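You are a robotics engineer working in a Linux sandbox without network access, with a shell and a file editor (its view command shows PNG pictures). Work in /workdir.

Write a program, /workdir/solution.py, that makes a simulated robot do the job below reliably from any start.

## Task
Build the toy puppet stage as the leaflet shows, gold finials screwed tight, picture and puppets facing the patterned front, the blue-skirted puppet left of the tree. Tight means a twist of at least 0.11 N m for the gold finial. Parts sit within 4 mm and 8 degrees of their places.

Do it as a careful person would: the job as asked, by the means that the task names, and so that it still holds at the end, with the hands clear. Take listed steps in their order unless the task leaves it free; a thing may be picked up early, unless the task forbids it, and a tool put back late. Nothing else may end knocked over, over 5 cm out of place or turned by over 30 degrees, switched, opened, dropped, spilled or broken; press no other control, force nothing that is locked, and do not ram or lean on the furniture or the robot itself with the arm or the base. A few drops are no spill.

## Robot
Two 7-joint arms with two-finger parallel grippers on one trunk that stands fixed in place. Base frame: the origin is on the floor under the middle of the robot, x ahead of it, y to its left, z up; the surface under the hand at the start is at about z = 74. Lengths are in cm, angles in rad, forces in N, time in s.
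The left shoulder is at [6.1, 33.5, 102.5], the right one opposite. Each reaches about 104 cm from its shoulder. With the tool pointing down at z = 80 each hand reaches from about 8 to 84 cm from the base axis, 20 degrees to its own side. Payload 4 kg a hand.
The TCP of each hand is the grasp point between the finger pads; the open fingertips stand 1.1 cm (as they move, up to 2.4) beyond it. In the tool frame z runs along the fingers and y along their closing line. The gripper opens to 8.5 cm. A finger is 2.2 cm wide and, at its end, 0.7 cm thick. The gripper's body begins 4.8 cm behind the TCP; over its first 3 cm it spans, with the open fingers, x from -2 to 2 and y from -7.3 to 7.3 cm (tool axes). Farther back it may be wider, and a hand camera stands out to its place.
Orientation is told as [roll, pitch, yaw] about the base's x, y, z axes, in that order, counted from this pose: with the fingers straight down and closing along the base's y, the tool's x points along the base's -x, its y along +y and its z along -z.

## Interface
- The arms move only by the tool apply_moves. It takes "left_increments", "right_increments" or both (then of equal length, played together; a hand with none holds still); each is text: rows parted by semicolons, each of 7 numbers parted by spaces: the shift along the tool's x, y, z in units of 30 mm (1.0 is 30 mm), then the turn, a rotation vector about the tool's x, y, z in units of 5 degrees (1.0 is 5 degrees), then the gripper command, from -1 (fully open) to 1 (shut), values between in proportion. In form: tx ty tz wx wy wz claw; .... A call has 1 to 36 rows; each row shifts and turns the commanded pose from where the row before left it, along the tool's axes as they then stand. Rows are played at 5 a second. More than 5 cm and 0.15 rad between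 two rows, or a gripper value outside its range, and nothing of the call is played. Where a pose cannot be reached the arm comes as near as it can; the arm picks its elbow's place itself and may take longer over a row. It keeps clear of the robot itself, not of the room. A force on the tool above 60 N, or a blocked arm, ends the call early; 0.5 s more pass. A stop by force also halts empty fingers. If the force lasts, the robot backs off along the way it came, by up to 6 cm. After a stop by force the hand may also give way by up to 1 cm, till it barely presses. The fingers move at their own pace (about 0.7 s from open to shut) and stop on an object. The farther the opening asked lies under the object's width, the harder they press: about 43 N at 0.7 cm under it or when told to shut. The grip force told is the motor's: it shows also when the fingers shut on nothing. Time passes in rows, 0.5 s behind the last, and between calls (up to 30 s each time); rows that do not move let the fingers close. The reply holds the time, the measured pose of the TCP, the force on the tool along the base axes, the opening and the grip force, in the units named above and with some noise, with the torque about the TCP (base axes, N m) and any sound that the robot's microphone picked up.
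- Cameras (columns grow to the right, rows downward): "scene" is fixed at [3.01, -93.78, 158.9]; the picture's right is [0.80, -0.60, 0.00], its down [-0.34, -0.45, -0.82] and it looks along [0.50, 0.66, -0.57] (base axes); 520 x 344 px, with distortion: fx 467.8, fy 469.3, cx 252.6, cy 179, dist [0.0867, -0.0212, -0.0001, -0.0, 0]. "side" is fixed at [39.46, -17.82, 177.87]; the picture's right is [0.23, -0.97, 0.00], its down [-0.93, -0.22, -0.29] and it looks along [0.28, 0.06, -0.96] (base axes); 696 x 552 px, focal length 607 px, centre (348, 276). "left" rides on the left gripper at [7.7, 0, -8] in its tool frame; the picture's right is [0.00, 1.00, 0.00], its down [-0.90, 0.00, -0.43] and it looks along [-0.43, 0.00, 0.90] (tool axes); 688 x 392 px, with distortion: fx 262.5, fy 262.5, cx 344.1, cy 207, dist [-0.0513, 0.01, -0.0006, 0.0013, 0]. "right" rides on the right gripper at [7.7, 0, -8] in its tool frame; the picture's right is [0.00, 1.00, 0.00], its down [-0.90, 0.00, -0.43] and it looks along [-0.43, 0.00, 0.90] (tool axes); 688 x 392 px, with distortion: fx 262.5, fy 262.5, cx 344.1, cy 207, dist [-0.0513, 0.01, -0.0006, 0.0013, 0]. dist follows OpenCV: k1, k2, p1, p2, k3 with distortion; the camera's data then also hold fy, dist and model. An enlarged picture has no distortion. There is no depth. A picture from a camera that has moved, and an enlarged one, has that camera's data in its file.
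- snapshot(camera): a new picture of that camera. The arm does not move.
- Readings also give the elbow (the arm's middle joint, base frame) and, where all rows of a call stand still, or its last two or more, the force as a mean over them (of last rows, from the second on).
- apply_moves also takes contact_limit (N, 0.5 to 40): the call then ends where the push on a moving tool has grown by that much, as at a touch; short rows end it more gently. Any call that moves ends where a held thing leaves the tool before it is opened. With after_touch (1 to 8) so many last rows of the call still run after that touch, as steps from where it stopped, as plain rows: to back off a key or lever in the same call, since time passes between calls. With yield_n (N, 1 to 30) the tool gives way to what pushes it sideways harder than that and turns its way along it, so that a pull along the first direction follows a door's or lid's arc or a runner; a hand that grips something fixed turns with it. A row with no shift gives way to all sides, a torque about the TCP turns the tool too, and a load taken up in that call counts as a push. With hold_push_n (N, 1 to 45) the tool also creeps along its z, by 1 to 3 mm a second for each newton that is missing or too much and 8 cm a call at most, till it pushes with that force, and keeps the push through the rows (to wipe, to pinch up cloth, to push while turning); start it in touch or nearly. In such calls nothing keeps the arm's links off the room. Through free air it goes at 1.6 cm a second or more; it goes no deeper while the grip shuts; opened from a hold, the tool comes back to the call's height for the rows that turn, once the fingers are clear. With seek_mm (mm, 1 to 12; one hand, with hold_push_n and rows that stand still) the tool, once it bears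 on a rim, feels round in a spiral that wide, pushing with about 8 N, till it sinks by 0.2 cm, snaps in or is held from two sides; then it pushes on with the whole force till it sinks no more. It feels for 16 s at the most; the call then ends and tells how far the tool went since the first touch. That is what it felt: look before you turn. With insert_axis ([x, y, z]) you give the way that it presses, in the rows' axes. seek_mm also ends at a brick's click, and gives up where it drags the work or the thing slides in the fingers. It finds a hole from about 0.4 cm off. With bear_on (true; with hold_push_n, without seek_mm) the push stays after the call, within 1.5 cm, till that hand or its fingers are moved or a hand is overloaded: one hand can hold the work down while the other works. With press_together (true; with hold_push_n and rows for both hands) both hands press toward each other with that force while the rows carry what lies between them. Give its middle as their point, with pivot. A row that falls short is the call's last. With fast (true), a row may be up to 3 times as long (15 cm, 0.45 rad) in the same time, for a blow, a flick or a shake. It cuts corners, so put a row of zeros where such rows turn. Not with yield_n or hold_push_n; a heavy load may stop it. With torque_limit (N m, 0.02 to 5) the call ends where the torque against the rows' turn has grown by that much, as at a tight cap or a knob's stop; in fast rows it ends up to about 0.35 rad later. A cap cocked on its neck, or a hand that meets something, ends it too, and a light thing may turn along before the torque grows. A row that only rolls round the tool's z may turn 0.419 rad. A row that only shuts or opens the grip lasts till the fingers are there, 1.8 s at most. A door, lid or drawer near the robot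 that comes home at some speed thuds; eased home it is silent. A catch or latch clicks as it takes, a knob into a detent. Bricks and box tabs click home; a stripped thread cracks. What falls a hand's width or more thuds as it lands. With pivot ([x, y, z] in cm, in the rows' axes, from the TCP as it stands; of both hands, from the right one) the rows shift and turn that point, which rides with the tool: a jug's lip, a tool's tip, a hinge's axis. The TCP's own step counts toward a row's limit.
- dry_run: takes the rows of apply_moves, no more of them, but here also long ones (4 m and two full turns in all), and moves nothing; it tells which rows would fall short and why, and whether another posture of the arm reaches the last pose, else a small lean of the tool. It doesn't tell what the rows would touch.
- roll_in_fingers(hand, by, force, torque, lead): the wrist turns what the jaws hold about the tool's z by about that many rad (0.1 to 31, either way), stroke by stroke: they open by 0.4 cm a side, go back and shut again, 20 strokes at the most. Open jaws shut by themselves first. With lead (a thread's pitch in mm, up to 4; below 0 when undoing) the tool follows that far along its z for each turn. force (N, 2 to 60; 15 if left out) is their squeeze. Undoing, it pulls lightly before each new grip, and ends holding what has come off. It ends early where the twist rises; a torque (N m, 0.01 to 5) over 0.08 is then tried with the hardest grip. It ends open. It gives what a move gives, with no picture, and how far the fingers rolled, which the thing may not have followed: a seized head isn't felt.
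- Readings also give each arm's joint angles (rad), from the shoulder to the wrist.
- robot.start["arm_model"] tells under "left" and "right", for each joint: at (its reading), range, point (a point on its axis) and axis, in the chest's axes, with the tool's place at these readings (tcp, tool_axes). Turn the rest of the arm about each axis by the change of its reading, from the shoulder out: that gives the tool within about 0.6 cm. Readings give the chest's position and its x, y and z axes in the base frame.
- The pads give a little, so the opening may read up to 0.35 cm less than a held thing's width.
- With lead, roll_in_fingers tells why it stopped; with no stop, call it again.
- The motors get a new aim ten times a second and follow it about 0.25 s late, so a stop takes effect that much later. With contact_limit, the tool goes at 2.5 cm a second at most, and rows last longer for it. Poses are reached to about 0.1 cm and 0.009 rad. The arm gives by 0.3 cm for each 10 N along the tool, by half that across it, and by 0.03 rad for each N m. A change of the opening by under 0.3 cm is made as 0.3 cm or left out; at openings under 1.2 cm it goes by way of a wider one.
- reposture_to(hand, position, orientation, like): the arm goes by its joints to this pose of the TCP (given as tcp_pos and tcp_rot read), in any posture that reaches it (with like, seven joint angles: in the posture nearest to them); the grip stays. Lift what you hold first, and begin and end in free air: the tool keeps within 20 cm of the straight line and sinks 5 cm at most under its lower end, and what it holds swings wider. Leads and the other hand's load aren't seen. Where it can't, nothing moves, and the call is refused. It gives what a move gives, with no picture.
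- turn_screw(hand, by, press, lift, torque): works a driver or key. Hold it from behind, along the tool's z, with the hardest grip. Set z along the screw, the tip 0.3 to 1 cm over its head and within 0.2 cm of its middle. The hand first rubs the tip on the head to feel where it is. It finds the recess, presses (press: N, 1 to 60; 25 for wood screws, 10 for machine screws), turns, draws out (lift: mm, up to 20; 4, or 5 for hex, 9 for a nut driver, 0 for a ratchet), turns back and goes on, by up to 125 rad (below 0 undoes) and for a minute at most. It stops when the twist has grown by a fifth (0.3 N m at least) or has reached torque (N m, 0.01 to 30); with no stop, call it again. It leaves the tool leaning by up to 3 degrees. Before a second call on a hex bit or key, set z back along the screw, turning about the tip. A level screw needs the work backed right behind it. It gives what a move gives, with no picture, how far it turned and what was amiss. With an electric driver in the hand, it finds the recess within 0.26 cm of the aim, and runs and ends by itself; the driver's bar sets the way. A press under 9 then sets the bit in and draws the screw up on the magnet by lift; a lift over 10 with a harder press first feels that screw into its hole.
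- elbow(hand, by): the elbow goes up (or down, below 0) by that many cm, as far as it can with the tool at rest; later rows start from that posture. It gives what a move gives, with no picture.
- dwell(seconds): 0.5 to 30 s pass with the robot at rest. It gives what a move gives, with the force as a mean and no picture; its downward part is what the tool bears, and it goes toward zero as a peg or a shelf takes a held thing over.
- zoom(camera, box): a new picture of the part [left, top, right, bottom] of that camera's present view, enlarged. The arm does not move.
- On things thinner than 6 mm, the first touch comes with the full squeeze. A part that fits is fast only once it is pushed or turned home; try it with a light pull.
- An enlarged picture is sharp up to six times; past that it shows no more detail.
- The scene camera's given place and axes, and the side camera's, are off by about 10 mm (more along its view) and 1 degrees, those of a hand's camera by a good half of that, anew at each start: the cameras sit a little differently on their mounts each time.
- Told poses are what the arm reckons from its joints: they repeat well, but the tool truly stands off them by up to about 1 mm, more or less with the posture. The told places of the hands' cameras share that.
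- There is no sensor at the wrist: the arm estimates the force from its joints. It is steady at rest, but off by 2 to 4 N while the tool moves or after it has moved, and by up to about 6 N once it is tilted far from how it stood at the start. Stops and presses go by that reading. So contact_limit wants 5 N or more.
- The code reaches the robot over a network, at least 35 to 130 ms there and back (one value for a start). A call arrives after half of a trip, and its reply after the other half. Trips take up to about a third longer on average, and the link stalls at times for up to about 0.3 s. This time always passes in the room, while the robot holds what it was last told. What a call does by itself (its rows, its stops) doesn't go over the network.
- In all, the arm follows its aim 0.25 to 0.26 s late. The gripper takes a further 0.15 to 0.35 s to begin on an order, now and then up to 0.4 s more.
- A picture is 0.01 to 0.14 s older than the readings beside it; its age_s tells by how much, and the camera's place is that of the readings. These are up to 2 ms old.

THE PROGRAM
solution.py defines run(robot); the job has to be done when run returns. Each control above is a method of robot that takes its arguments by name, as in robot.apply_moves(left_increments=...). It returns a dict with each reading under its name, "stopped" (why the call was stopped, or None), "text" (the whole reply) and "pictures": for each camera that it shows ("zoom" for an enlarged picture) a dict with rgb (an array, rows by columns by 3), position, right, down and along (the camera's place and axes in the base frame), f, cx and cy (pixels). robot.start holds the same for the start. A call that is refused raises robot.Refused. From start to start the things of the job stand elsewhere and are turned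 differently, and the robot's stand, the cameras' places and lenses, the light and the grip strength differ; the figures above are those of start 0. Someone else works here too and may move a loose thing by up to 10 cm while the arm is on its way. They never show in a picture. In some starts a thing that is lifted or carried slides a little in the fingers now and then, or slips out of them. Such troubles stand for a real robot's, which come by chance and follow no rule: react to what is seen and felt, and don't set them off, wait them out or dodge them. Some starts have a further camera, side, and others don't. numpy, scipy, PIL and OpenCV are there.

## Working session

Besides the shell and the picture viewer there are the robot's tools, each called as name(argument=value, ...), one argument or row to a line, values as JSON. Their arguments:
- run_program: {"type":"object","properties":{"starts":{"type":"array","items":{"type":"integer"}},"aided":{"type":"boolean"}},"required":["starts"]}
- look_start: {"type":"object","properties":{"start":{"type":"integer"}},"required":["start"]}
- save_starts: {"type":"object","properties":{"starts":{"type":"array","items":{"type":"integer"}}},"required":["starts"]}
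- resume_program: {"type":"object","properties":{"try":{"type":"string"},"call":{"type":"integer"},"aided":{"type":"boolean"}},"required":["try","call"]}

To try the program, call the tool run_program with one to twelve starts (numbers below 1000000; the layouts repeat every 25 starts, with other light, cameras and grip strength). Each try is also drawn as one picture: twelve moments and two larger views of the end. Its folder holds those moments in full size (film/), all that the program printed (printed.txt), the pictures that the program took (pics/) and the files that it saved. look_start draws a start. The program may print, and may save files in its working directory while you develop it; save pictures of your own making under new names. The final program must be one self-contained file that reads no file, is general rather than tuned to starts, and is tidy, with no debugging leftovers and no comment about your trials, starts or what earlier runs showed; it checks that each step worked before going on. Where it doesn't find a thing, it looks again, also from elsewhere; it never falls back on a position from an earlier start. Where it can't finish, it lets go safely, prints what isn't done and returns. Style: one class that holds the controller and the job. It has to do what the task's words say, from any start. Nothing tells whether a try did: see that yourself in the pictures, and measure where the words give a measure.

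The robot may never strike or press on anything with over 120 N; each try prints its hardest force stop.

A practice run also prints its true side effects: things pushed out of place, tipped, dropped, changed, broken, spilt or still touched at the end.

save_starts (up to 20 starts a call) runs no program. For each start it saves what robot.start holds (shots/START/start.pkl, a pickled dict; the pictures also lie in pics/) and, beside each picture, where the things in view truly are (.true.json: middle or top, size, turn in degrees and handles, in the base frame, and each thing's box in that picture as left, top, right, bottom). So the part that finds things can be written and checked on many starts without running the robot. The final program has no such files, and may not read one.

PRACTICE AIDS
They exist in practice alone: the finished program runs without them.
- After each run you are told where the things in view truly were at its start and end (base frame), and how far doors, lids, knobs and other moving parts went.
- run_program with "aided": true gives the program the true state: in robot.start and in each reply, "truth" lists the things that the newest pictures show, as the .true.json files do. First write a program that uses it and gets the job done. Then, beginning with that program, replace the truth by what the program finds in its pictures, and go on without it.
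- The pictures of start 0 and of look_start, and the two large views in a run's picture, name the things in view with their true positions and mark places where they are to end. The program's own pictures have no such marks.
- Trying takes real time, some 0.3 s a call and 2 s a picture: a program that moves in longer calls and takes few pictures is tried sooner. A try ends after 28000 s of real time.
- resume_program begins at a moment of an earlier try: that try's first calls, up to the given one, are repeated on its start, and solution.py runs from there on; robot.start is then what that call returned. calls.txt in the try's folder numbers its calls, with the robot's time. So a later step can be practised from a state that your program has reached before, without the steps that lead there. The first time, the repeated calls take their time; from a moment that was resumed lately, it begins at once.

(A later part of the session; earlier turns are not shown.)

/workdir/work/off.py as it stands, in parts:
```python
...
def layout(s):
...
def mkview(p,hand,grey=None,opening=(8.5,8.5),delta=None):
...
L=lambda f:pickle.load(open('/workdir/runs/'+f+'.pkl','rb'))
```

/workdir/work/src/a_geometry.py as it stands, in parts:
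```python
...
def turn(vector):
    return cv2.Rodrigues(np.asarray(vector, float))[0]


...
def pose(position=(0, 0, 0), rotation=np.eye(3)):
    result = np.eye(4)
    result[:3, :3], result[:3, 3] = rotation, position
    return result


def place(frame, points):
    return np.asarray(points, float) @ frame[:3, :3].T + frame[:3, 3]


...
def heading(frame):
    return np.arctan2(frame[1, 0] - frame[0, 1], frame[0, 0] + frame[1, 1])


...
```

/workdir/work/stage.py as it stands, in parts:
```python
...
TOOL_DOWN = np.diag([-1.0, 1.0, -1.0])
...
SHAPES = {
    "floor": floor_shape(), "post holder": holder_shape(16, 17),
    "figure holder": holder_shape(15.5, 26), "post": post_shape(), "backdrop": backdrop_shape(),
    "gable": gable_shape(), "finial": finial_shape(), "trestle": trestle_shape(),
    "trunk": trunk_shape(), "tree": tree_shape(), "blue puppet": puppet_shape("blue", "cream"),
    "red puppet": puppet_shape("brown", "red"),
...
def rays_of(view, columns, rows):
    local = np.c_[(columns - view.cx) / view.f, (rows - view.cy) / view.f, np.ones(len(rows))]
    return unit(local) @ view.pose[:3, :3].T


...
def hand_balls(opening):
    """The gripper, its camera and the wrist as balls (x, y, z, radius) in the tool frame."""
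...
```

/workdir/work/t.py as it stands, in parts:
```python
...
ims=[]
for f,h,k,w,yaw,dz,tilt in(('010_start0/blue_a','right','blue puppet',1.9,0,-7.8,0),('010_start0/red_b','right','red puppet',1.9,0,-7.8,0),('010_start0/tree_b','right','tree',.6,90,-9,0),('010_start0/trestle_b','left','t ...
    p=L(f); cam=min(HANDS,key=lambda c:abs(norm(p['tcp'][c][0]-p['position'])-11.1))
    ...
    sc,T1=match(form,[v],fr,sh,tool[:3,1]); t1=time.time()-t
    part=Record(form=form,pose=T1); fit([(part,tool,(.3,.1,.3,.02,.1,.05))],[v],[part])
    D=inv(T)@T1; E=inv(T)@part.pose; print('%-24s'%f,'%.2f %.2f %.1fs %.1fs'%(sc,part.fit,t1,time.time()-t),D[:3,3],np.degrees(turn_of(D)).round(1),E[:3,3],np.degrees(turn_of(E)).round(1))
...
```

View /workdir/work/m.png

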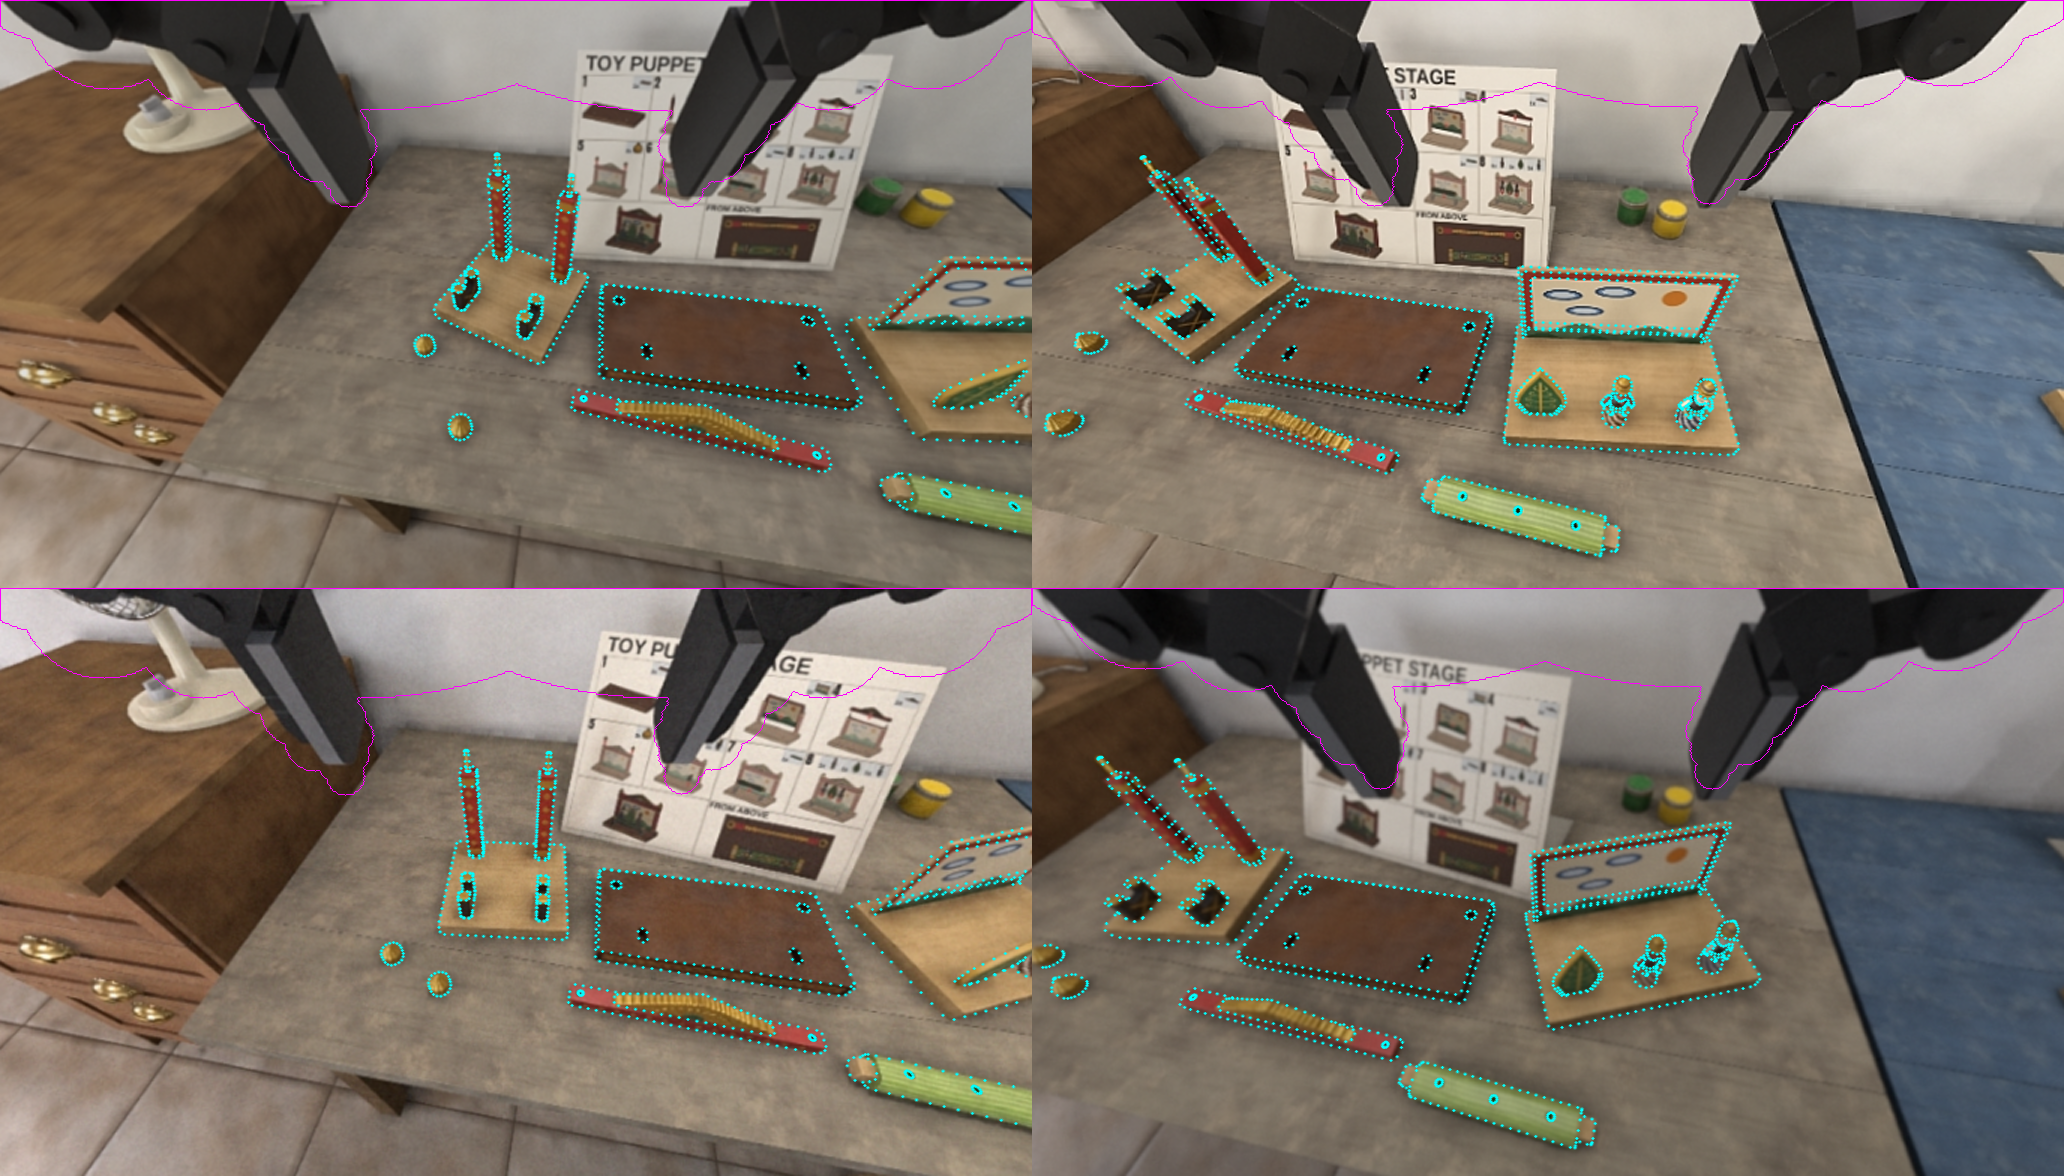

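```bash
cd /workdir/work; sed -i "s#('010_start0/blue_tip','right','blue puppet',1.9,0,-7.8,0)#('010_start0/blue_b','right','blue puppet',1.9,0,-7.8,0)#; s#part=Record(form=form,pose=T1)#part=Record(form=form,pose=T1 if k=='tree' else T)#" t.py; python t.py | tail -8
```

```text
010_start0/finial_a      0.84 0.67 0.1s 0.2s [1.909 0.    0.275] [-0.  -8.1 -0. ] [ 0.36  -0.054  0.037] [-0.9 -2.3  0.1]
010_start0/finial_own    0.79 0.64 0.1s 0.1s [ 1.217 -0.    -1.782] [-0.  -5.3 -0. ] [ 0.394 -0.008 -0.436] [-0.1  2.3 -0.7]
010_start0/blue_own      0.53 0.63 0.1s 0.2s [ 0.115  0.    -0.608] [0.  2.1 0. ] [0.042 0.056 0.059] [-0.2 -1.3 -0.4]
010_start0/blue_b        0.51 0.69 0.1s 0.2s [ 0.035 -0.    -0.137] [-0.  -3.1 -0. ] [0.009 0.352 0.013] [ 1.1 -0.6 -1.2]
017_start0/trunk_end     0.72 0.83 0.1s 0.1s [ 0.    -0.151 -0.241] [2.9 0.  0. ] [ 0.044 -0.017  0.048] [-0.4 -0.5  0.9]
017_start0/trunk_own     0.77 0.76 0.1s 0.1s [-0.    -0.063 -0.112] [ 2.7 -0.   0. ] [ 0.003 -0.08  -0.024] [1.3 0.1 0.2]
017_start0/gable_end     0.49 0.79 0.1s 0.1s [ 0.     0.783 -0.437] [ 1.1 -0.  -0. ] [0.024 0.064 0.023] [-0.4  0.1 -0.7]
017_start0/backdrop_end  0.23 0.55 0.1s 0.2s [ 0.     2.644 -0.04 ] [-0.4 -0.  -0. ] [ 0.141 -0.048 -0.015] [-0.1 -0.5  0. ]
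```

View /workdir/work/m.png

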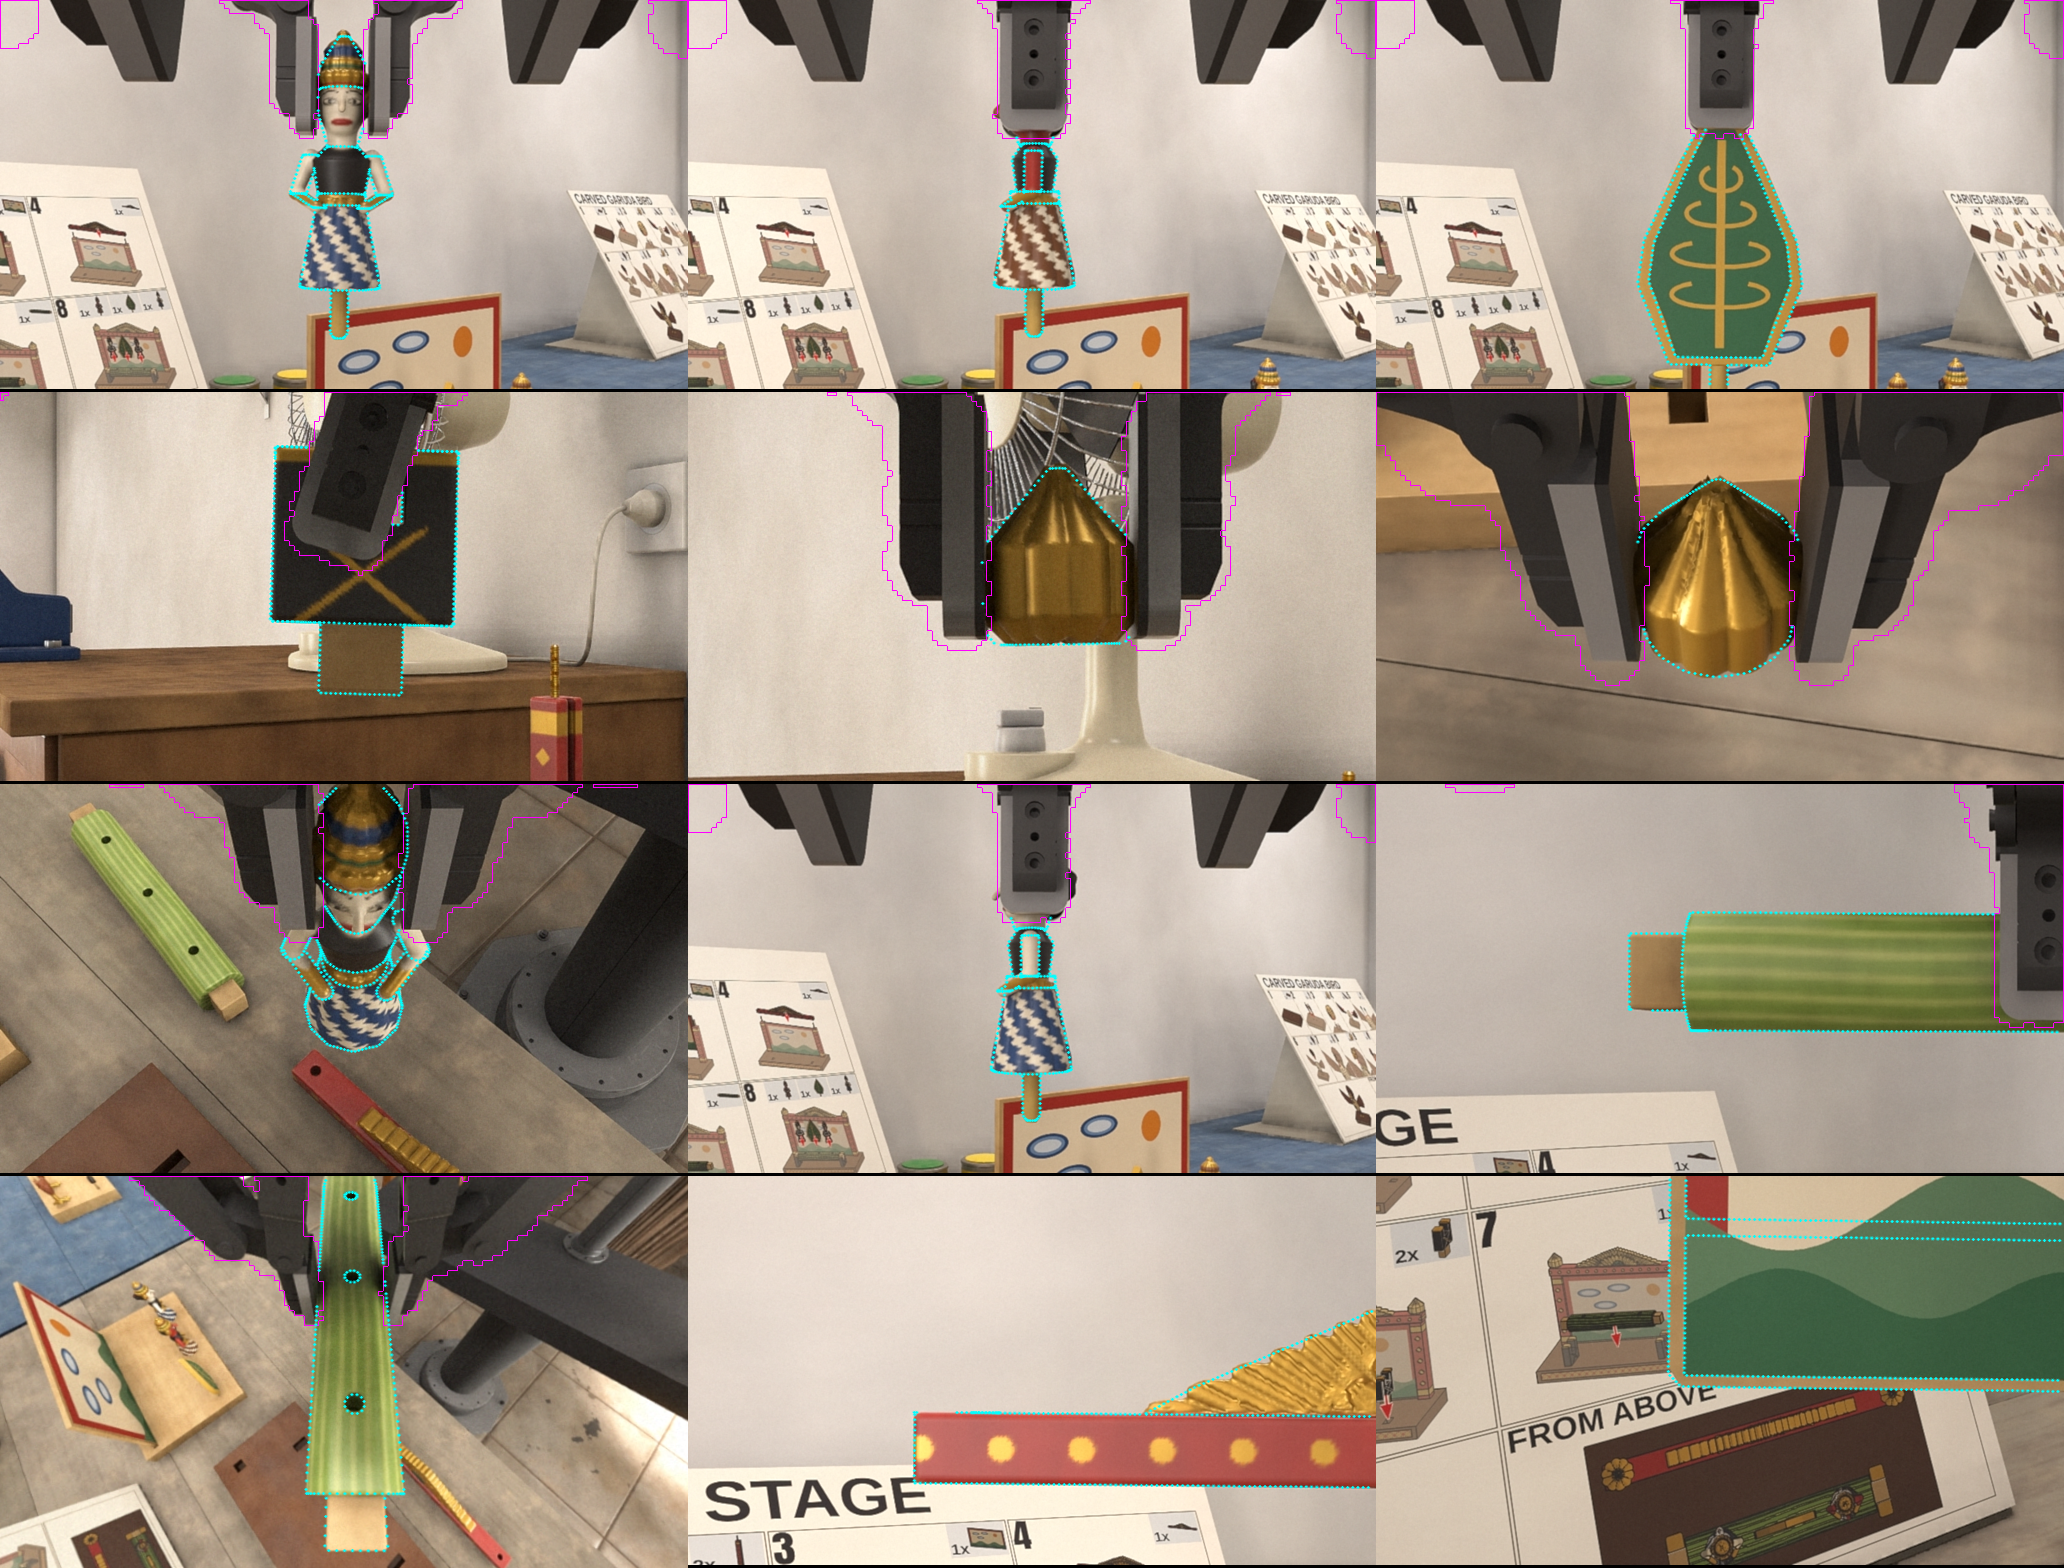

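```bash
cd /workdir/work; cat > t.py <<'EOF'
from off import *
S={'right':np.array([6.05,-33.5,102.48]),'left':np.array([6.05,33.5,102.48])}
form=SHAPES['backdrop']; balls=hand_balls(.5); body=balls[balls[:,2]<-3.5]
C=[]
for b in np.arange(-10,11,2):
  for t in np.radians(np.arange(-75,76,5)):
    R=turn(t*X)@turn(-np.pi/2*Z)@TOOL_DOWN
    for z in np.arange(4,14.5,.5):
        G=pose((0,b,z),R); p=place(G,body[:,:3])
        q=place(G,[[0,0,-4.8],[2,0,-4.8],[-2,0,-4.8],[-5.5,0,-8.3],[9.9,0,-8.3]])
        if ((abs(q[:,1])>12.4)|(q[:,2]>15.2)).all(): C.append((b,t,z,place(G,-30.95*Z))); break
for s in range(25):
    P=layout(s); B=[p for p in P if p.kind=='backdrop'][0].pose; F=P[0].pose; out=[]
    for roll in(0,3):
      for bmax in(4,10):
        best=(99,)
        for b,t,z,W in C:
            if abs(b)>bmax: continue
            r=max(norm(place(T,W)-S['right']) for T in(B@pose((0,0,0),turn(-np.radians(roll)*Y)),B@pose(2.3*Z,turn(-np.radians(roll)*Y)),F@pose((4.2,0,16.5)),F@pose((4.2,0,0))))
            best=min(best,(r,b,np.degrees(t),z))
        out.append('%.1f (b%3d t%3.0f z%4.1f)'%best)
    print(s,B[:2,3],round(np.degrees(heading(B))),*out)
v=mkview(L('016_start1/s_left'),'left'); v.pose=v.pose@pickle.load(open('mount1.pkl','rb'))['left']; F=layout(1)[0].pose
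for n,(x,y),z in(('table front-left',(185,470),74),('table back-left',(385,146),74),('front right',(900,585),74),('cab corner',(85,315),86),('cab corner',(85,315),90),('cab back',(355,72),86),('cab back',(355,72),90),('fan',(190,135),88)):
    r=rays_of(v,np.array([688-x/1.5]),np.array([392-y/1.5]))[0]; p=v.pose[:3,3]+r*(z-v.pose[2,3])/r[2]; print(n,p,place(inv(F),p))
EOF
python t.py
```

```text
0 [ 73.1 -47.1] -11 70.9 (b  4 t 35 z12.5) 70.2 (b 10 t 45 z13.5) 69.4 (b  4 t 40 z13.0) 69.0 (b  8 t 45 z13.5)
1 [ 68.  -43.5] -2 68.0 (b  4 t 45 z13.5) 68.0 (b  4 t 45 z13.5) 67.6 (b  2 t 45 z13.5) 67.6 (b  2 t 45 z13.5)
2 [ 70.7 -47.9] -12 69.1 (b  4 t 40 z13.0) 68.9 (b  6 t 45 z13.5) 68.0 (b  4 t 45 z13.5) 68.0 (b  4 t 45 z13.5)
3 [ 73.3 -47.1] 1 72.5 (b  4 t 25 z12.0) 71.7 (b 10 t 35 z12.5) 71.3 (b  4 t 30 z12.5) 70.6 (b 10 t 40 z13.0)
4 [ 67.7 -46.8] 4 70.0 (b  4 t 35 z12.5) 69.0 (b  8 t 45 z13.5) 69.0 (b  4 t 40 z13.0) 68.5 (b  6 t 45 z13.5)
5 [ 68.3 -44.6] -13 67.1 (b -2 t 45 z13.5) 67.1 (b -2 t 45 z13.5) 66.6 (b -4 t 50 z14.0) 66.6 (b -4 t 50 z14.0)
6 [ 70.6 -47.9] -2 71.0 (b  4 t 35 z12.5) 70.0 (b 10 t 45 z13.5) 69.9 (b  4 t 40 z13.0) 69.0 (b  8 t 45 z13.5)
7 [ 71.6 -44.4] 13 72.2 (b  4 t 25 z12.0) 71.7 (b 10 t 40 z13.0) 71.2 (b  4 t 30 z12.5) 70.6 (b 10 t 40 z13.0)
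8 [ 67.2 -39.4] -9 66.3 (b -4 t 50 z14.0) 66.3 (b -4 t 50 z14.0) 66.1 (b -4 t 50 z14.0) 66.0 (b -8 t 45 z12.0)
9 [ 71.7 -46.7] 9 72.2 (b  4 t 25 z12.0) 71.7 (b 10 t 35 z12.5) 71.3 (b  4 t 30 z12.5) 70.6 (b 10 t 40 z13.0)
10 [ 70.8 -46.7] 9 72.0 (b  0 t 20 z11.5) 71.0 (b 10 t 40 z13.0) 71.2 (b  4 t 30 z12.5) 70.2 (b 10 t 45 z13.5)
11 [ 73.6 -44.9] 7 72.9 (b  2 t 20 z11.5) 72.1 (b 10 t 35 z12.5) 72.0 (b  0 t 20 z11.5) 71.0 (b 10 t 40 z13.0)
12 [ 76.4 -47.5] -3 74.4 (b  0 t 10 z11.0) 74.0 (b 10 t 30 z12.5) 72.9 (b  2 t 20 z11.5) 72.3 (b 10 t 35 z12.5)
13 [ 69.  -42.9] 0 69.0 (b  4 t 40 z13.0) 68.5 (b  6 t 45 z13.5) 68.0 (b  4 t 45 z13.5) 68.0 (b  4 t 45 z13.5)
14 [ 70.  -47.1] -31 66.1 (b -4 t 50 z14.0) 63.7 (b-10 t 55 z 4.0) 66.1 (b -4 t 50 z14.0) 62.7 (b-10 t 55 z 4.0)
15 [ 68.1 -47.3] -14 67.4 (b  0 t 45 z13.5) 67.4 (b  0 t 45 z13.5) 67.0 (b -4 t 45 z13.5) 67.0 (b -4 t 45 z13.5)
16 [ 66.6 -47.1] -14 67.3 (b -2 t 45 z13.5) 67.3 (b -2 t 45 z13.5) 66.4 (b -4 t 50 z14.0) 66.4 (b -4 t 50 z14.0)
17 [ 72.4 -48.1] 0 72.2 (b  4 t 25 z12.0) 71.6 (b 10 t 40 z13.0) 71.2 (b  4 t 30 z12.5) 70.4 (b 10 t 45 z13.5)
18 [ 70.9 -45.5] -10 69.0 (b  4 t 40 z13.0) 68.6 (b  6 t 45 z13.5) 68.0 (b  2 t 45 z13.5) 68.0 (b  2 t 45 z13.5)
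19 [ 68.2 -43.7] -5 68.0 (b  4 t 45 z13.5) 68.0 (b  4 t 45 z13.5) 67.3 (b  0 t 45 z13.5) 67.3 (b  0 t 45 z13.5)
20 [ 68.6 -43.3] 9 70.0 (b  4 t 35 z12.5) 69.5 (b 10 t 45 z13.5) 69.1 (b  4 t 40 z13.0) 68.9 (b  6 t 45 z13.5)
21 [ 68.6 -47.8] -31 66.1 (b -4 t 50 z14.0) 63.2 (b-10 t 55 z 4.0) 66.1 (b -4 t 50 z14.0) 62.7 (b-10 t 55 z 4.0)
22 [ 69.5 -44.8] -10 68.0 (b  4 t 45 z13.5) 68.0 (b  4 t 45 z13.5) 67.3 (b  0 t 45 z13.5) 67.3 (b  0 t 45 z13.5)
23 [ 68.3 -46.3] -7 68.1 (b  4 t 45 z13.5) 68.1 (b  4 t 45 z13.5) 67.6 (b  2 t 45 z13.5) 67.6 (b  2 t 45 z13.5)
24 [ 71.  -48.2] -10 70.0 (b  4 t 35 z12.5) 69.3 (b  8 t 45 z13.5) 68.7 (b  4 t 45 z13.5) 68.5 (b  6 t 45 z13.5)
table front-left [52.53  52.057 74.   ] [-24.649  59.939  -2.4  ]
table back-left [122.874  45.347  74.   ] [45.878 64.315 -2.4  ]
front right [ 41.895 -19.408  74.   ] [-23.975 -12.31   -2.4  ]
cab corner [64.972 62.515 86.   ] [-13.997  72.214   9.6  ]
cab corner [61.822 56.905 90.   ] [-16.23   66.181  13.6  ]
cab back [134.747  51.766  86.   ] [56.6   72.513  9.6  ]
cab back [123.35   47.427  90.   ] [46.022 66.445 13.6  ]
fan [101.781  70.228  88.   ] [21.153 85.59  11.6  ]
```

```bash
cd /workdir && ls . work work/src && cat work/mk.sh && cat work/src/a_geometry.py work/src/b_kit.py
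```

```text
.:
pics
runs
shots
solution.py
start0
work

work:
__pycache__
arm.py
cal0.py
cal_start0.npy
dev.py
m.png
m2.png
mk.sh
mont.py
mount1.pkl
mount12.pkl
mount3.pkl
mount7.pkl
off.py
side0.png
side12.png
side18.png
side24.png
side6.png
src
stage.py
summ.py
summ.txt
t.py

work/src:
a_geometry.py
b_kit.py
c_seeing.py
d_arm.py
#!/bin/sh
cd /workdir/work; python - <<'PY'
import glob
open('stage.py','w').write('\n\n'.join(open(f).read().strip('\n')+'\n' for f in sorted(glob.glob('src/*.py'))).replace('\n\n\n    # ----','\n\n    # ----'))
PY
"""Builds the toy puppet stage in the order of its leaflet.

Every part is modelled as a few coloured convex pieces. A colour template finds a part in the
hand cameras' pictures and a fit of its outline measures it. While one hand holds a part over
its place, the other looks at both from two sides, so that only their offset has to be right.

Lengths are in cm. Poses are 4 x 4 matrices. A part's x points to its back, y to the left, z up.
"""
import itertools
from types import SimpleNamespace as Record

import cv2
import numpy as np
from numpy.linalg import inv, norm
from scipy.spatial import ConvexHull
from scipy.spatial.transform import Rotation

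HANDS = ("left", "right")
OTHER = {"left": "right", "right": "left"}
X, Y, Z = np.eye(3)
TOOL_DOWN = np.diag([-1.0, 1.0, -1.0])
TABLE_Z = 74.0


# ---------------------------------------------------------------------------------- poses

def turn(vector):
    return cv2.Rodrigues(np.asarray(vector, float))[0]


def turn_of(matrix):
    return Rotation.from_matrix(matrix[:3, :3]).as_rotvec()


def unit(vectors):
    return vectors / (norm(vectors, axis=-1, keepdims=True) + 1e-12)


def pose(position=(0, 0, 0), rotation=np.eye(3)):
    result = np.eye(4)
    result[:3, :3], result[:3, 3] = rotation, position
    return result


def place(frame, points):
    return np.asarray(points, float) @ frame[:3, :3].T + frame[:3, 3]


def about(point, vector):
    """The motion that turns by a rotation vector about a point."""
    rotation = turn(vector)
    return pose(point - rotation @ point, rotation)


def between(first, second, share):
    step = turn_of(first[:3, :3].T @ second[:3, :3])
    return pose(first[:3, 3] + share * (second[:3, 3] - first[:3, 3]),
                first[:3, :3] @ turn(share * step))


def apart(first, second):
    """The distance and the angle between two poses."""
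    cosine = (np.sum(first[:3, :3] * second[:3, :3]) - 1) / 2
    return norm(first[:3, 3] - second[:3, 3]), np.arccos(np.clip(cosine, -1, 1))


def heading(frame):
    return np.arctan2(frame[1, 0] - frame[0, 1], frame[0, 0] + frame[1, 1])


def upright(frame):
    return pose(frame[:3, 3], turn(heading(frame) * Z))


def spaced(reach, step):
    count = int(round(reach / step))
    return np.arange(-count, count + 1) * step


def grid(*axes):
    return np.stack(np.meshgrid(*axes, indexing="ij"), -1).reshape(-1, len(axes)).astype(float)


# --------------------------------------------------------------------------------- shapes

def block(x, y, z):
    """Corners of a box; a single number is a half width."""
    return grid(*[(-side, side) if np.isscalar(side) else side for side in (x, y, z)])


def lathe(profile, squash=1.0, shift=(0, 0, 0), count=16):
    """A body of revolution about z from (radius, height) pairs."""
    angles = np.arange(count) * 2 * np.pi / count
    ring = np.c_[squash * np.cos(angles), np.sin(angles), 0 * angles] * (1 + 3.3 / count ** 2)
    return np.vstack([radius * ring + height * Z for radius, height in profile]) + shift


def plate(x, outline):
    """A prism along x from the (y, z) outline of its left half."""
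    return np.array([(depth, side * y, z) for depth in x for y, z in outline for side in (1, -1)])


def limb(start, end, radius):
    ring = lathe([(radius, 0)], count=8)
    return np.vstack([ring + start, ring + end])


def piece(colour, points, role="solid", rounding=(0, 0, 0)):
    """A convex piece: a solid, paint on one, or the mouth of a hole in that colour."""
    return Record(colour=colour, points=points, role=role, rounding=rounding)


def shape(pieces, grain, **traits):
    """Gathers the faces and edges of a part's pieces. grain is the size of its details."""
    faces, starts, edges = [], [], []
    for index, item in enumerate(pieces):
        hull = ConvexHull(item.points)
        _, distinct = np.unique(hull.equations.round(5) + 0.0, axis=0, return_index=True)
        starts.append(len(faces))
        faces.extend(hull.equations[distinct])
        for one, neighbours in enumerate(hull.neighbors):
            for corner, two in enumerate(neighbours):
                if one < two and norm(hull.equations[one] - hull.equations[two]) > 1e-5:
                    ends = item.points[np.delete(hull.simplices[one], corner)]
                    edges.append(np.r_[ends.ravel(), hull.equations[[one, two]].ravel(), index])
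    edges = np.array(edges)
    corners = np.vstack([item.points for item in pieces])
    low, high = corners.min(0), corners.max(0)
    return Record(
        faces=np.array(faces), starts=np.array(starts), ends=edges[:, :6].reshape(-1, 2, 3),
        sides=edges[:, 6:14].reshape(-1, 2, 4), owner=edges[:, 14].astype(int),
        colour=np.array([list(COLOURS).index(item.colour) for item in pieces]),
        hole=np.array([item.role == "hole" for item in pieces]),
        rounding=np.array([item.rounding for item in pieces]),
        low=np.array([item.points.min(0) for item in pieces]),
        high=np.array([item.points.max(0) for item in pieces]),
        corners=corners[ConvexHull(corners).vertices], middle=(low + high) / 2,
        radius=norm(high - low) / 2, grain=grain, **traits)


def cast(form, origin, rays):
    """How far unit rays go before they meet a shape, and which piece they meet."""
    slope = rays @ form.faces[:, :3].T + 1e-12
    reach = -(form.faces[:, :3] @ origin + form.faces[:, 3]) / slope
    enter = np.maximum.reduceat(np.where(slope < 0, reach, -np.inf), form.starts, axis=1)
    leave = np.minimum.reduceat(np.where(slope > 0, reach, np.inf), form.starts, axis=1)
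    enter[(enter > leave) | (enter < 0)] = np.inf
    return enter.min(1), enter.argmin(1)


def distance(form, points):
    """A close lower bound of the points' distances from a shape."""
    heights = points @ form.faces[:, :3].T + form.faces[:, 3]
    by_faces = np.maximum.reduceat(heights, form.starts, axis=1)
    outside = np.maximum(form.low - points[:, None], points[:, None] - form.high)
    by_boxes = norm(np.maximum(outside, 0), axis=2)
    return np.where(by_faces > 0, np.maximum(by_faces, by_boxes), by_faces).min(1)


# log(red / green), log(green / blue) and log(brightness) against the table: means, spreads
COLOURS = {
    "red": ((0.75, 0.08, -0.45), (0.22, 0.18, 0.6)),
    "gold": ((0.17, 0.67, -0.2), (0.08, 0.22, 0.6)),
    "wood": ((0.12, 0.25, -0.05), (0.055, 0.09, 0.65)),
    "brown": ((0.235, 0.13, -0.45), (0.065, 0.08, 0.55)),
    "umber": ((0.3, 0.33, -0.9), (0.1, 0.15, 0.55)),
    "black": ((0.05, 0.05, -1.2), (0.1, 0.16, 0.35)),
    "green": ((-0.33, 0.28, -0.65), (0.14, 0.13, 0.55)),
    "lime": ((-0.18, 0.37, 0.15), (0.06, 0.14, 0.55)),
    "cream": ((0.0, 0.05, 0.35), (0.04, 0.06, 0.28)),
    "blue": ((-0.14, -0.28, -0.4), (0.09, 0.12, 0.5)),
}
TONE, SPREAD = np.array(list(COLOURS.values()), np.float32).transpose(1, 0, 2)
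# ------------------------------------------------------------------------------------ kit

FILM = 0.004
ROUND, ROUND_SIDES = (0.1, 0.1, 0.1), (0.1, 0.1, 0)
SIDES = (1, -1)
POST_AT = (4.2, 12.5)
TRESTLE_AT = (-3.8, 9.2)
FIGURE_STEP = 5.75
BOARD_HEIGHT = {"floor": 2.4, "post holder": 2.2, "figure holder": 2.2}


def floor_shape():
    sockets = [block(a, b, (0, 2 * FILM)) + (at[0], side * at[1], 0) for side in SIDES
               for at, a, b in ((POST_AT, 0.65, 0.65), (TRESTLE_AT, 1.05, 0.55))]
    return shape([piece("umber", block(7, 14.8, (-2.4, 0))),
                  piece("brown", block(7, 14.8, (0, FILM)))]
                 + [piece("brown", mouth, "hole") for mouth in sockets], 1.2, turns=24)


def holder_shape(depth, width):
    return shape([piece("wood", block(depth / 2, width / 2, (-2.2, 0)))], 1.2, turns=24)


def post_shape():
    bands = [piece("gold", block(1 + FILM, 1 + FILM, z), rounding=ROUND_SIDES)
             for z in ((0.55, 1.75), (13.25, 14.45))]
    return shape([piece("red", block(1, 1, (0, 15)), rounding=ROUND),
                  piece("wood", block(0.6, 0.6, (-1.7, 0))),
                  piece("gold", lathe([(0.24, 15), (0.24, 17.7), (0.16, 17.8)], count=12)),
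                  piece("red", block(0.32, (1, 1 + 2 * FILM), (0.1, 14.9)), "hole"), *bands],
                 0.4, turns=12)


def backdrop_shape():
    board = plate((-0.25, 0.25), [(11.75, 0), (12.05, 0.3), (12.05, 14.8)])
    under, over = (-0.25 - FILM, -0.25), (-0.25 - 2 * FILM, -0.25)
    return shape([piece("wood", board),
                  piece("red", block(under, 11.67, (4.0, 14.55))),
                  piece("cream", block(over, 10.7, (5.2, 13.6))),
                  piece("green", block(over, 11.67, (0.27, 3.6)))], 0.6, turns=48)


def gable_shape():
    crest = plate((-0.65, 0.65), [(8.6, 1.6), (7.4, 2.25), (0.2, 5.4)])
    holes = [piece("red", lathe([(0.3, 1.6), (0.3, 1.6 + FILM)], shift=(0, side * POST_AT[1], 0),
                                count=12), "hole") for side in SIDES]
    return shape([piece("red", block(1, 13.7, (0, 1.6)), rounding=ROUND), piece("gold", crest),
                  *holes], 0.6, turns=48)


def finial_shape():
    body = lathe([(1.05, 0), (1.25, 0.25), (1.25, 1.6), (0.15, 2.88)])
    return shape([piece("gold", body)], 0.3, turns=1)


def trestle_shape():
    horns = [block(sorted((side * 0.95, side * 2.2)), 0.7, (0, 4.2)) for side in SIDES]
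    caps = [block(sorted((side * (0.95 - FILM), side * (2.2 + FILM))), 0.7 + FILM,
                  (3.9, 4.2 + FILM)) for side in SIDES]
    return shape([piece("black", block(2.2, 0.7, (0, 2.4)), rounding=ROUND),
                  piece("wood", block(1, 0.5, (-1.7, 0)))]
                 + [piece("black", horn, rounding=ROUND) for horn in horns]
                 + [piece("gold", cap, rounding=ROUND) for cap in caps], 0.35, turns=16)


def trunk_shape():
    angles = np.linspace(-1, 1, 9) * np.arcsin(1.4 / 1.65)
    body = np.array([(side * 1.65 * np.cos(a), y, 1.65 * np.sin(a))
                     for side in SIDES for a in angles for y in (-8.45, 8.45)])
    ends = [piece("wood", block(0.9, sorted((side * 8.45, side * 9.9)), 0.9), rounding=[0.06] * 3)
            for side in SIDES]
    holes = [piece("lime", lathe([(0.34, 1.4), (0.34, 1.4 + FILM)], shift=k * FIGURE_STEP * Y,
                                 count=12), "hole") for k in (-1, 0, 1)]
    return shape([piece("lime", body), *ends, *holes], 0.6, turns=36)


def pin():
    return piece("gold", lathe([(0.18, -1.77), (0.3, -1.6), (0.3, 0)], count=12))


def puppet_shape(skirt, skin):
    arms = []
    for side in SIDES:
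        elbow = (0, side * 1.52, 3.25)
        arms += [piece(skin, limb((0, side * 1.1, 4.6), elbow, 0.28)),
                 piece("gold", limb(elbow, (-0.9, side * 0.75, 2.75), 0.22))]
    return shape([piece(skirt, lathe([(1.38, 0), (0.86, 2.85)], count=12)),
                  piece("gold", lathe([(0.83, 2.85), (0.83, 3.25)], count=12)),
                  piece("black", lathe([(0.8, 3.25), (1, 4.4), (0.55, 4.9)], 0.78, count=12)),
                  piece(skin, lathe([(0.5, 4.9), (0.85, 6.1), (0.88, 6.9)], 1.1, count=12)),
                  piece("gold", lathe([(0.92, 6.9), (0.85, 7.7), (0.2, 8.8)], count=12)),
                  pin(), *arms], 0.35, turns=12)


def tree_shape():
    rim = [(1.7, 0), (2.8, 2.7), (2.6, 4.2), (0.85, 8.0), (0.02, 9.4)]
    leaf = [(1.47, 0.25), (2.42, 2.8), (2.27, 4.1), (0.6, 7.9), (0.02, 8.9)]
    return shape([piece("gold", plate((-0.3, 0.3), rim)),
                  piece("green", plate((-0.3 - FILM, 0.3 + FILM), leaf)), pin()], 0.4, turns=16)


SHAPES = {
    "floor": floor_shape(), "post holder": holder_shape(16, 17),
    "figure holder": holder_shape(15.5, 26), "post": post_shape(), "backdrop": backdrop_shape(),
    "gable": gable_shape(), "finial": finial_shape(), "trestle": trestle_shape(),
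    "trunk": trunk_shape(), "tree": tree_shape(), "blue puppet": puppet_shape("blue", "cream"),
    "red puppet": puppet_shape("brown", "red"),
}
```

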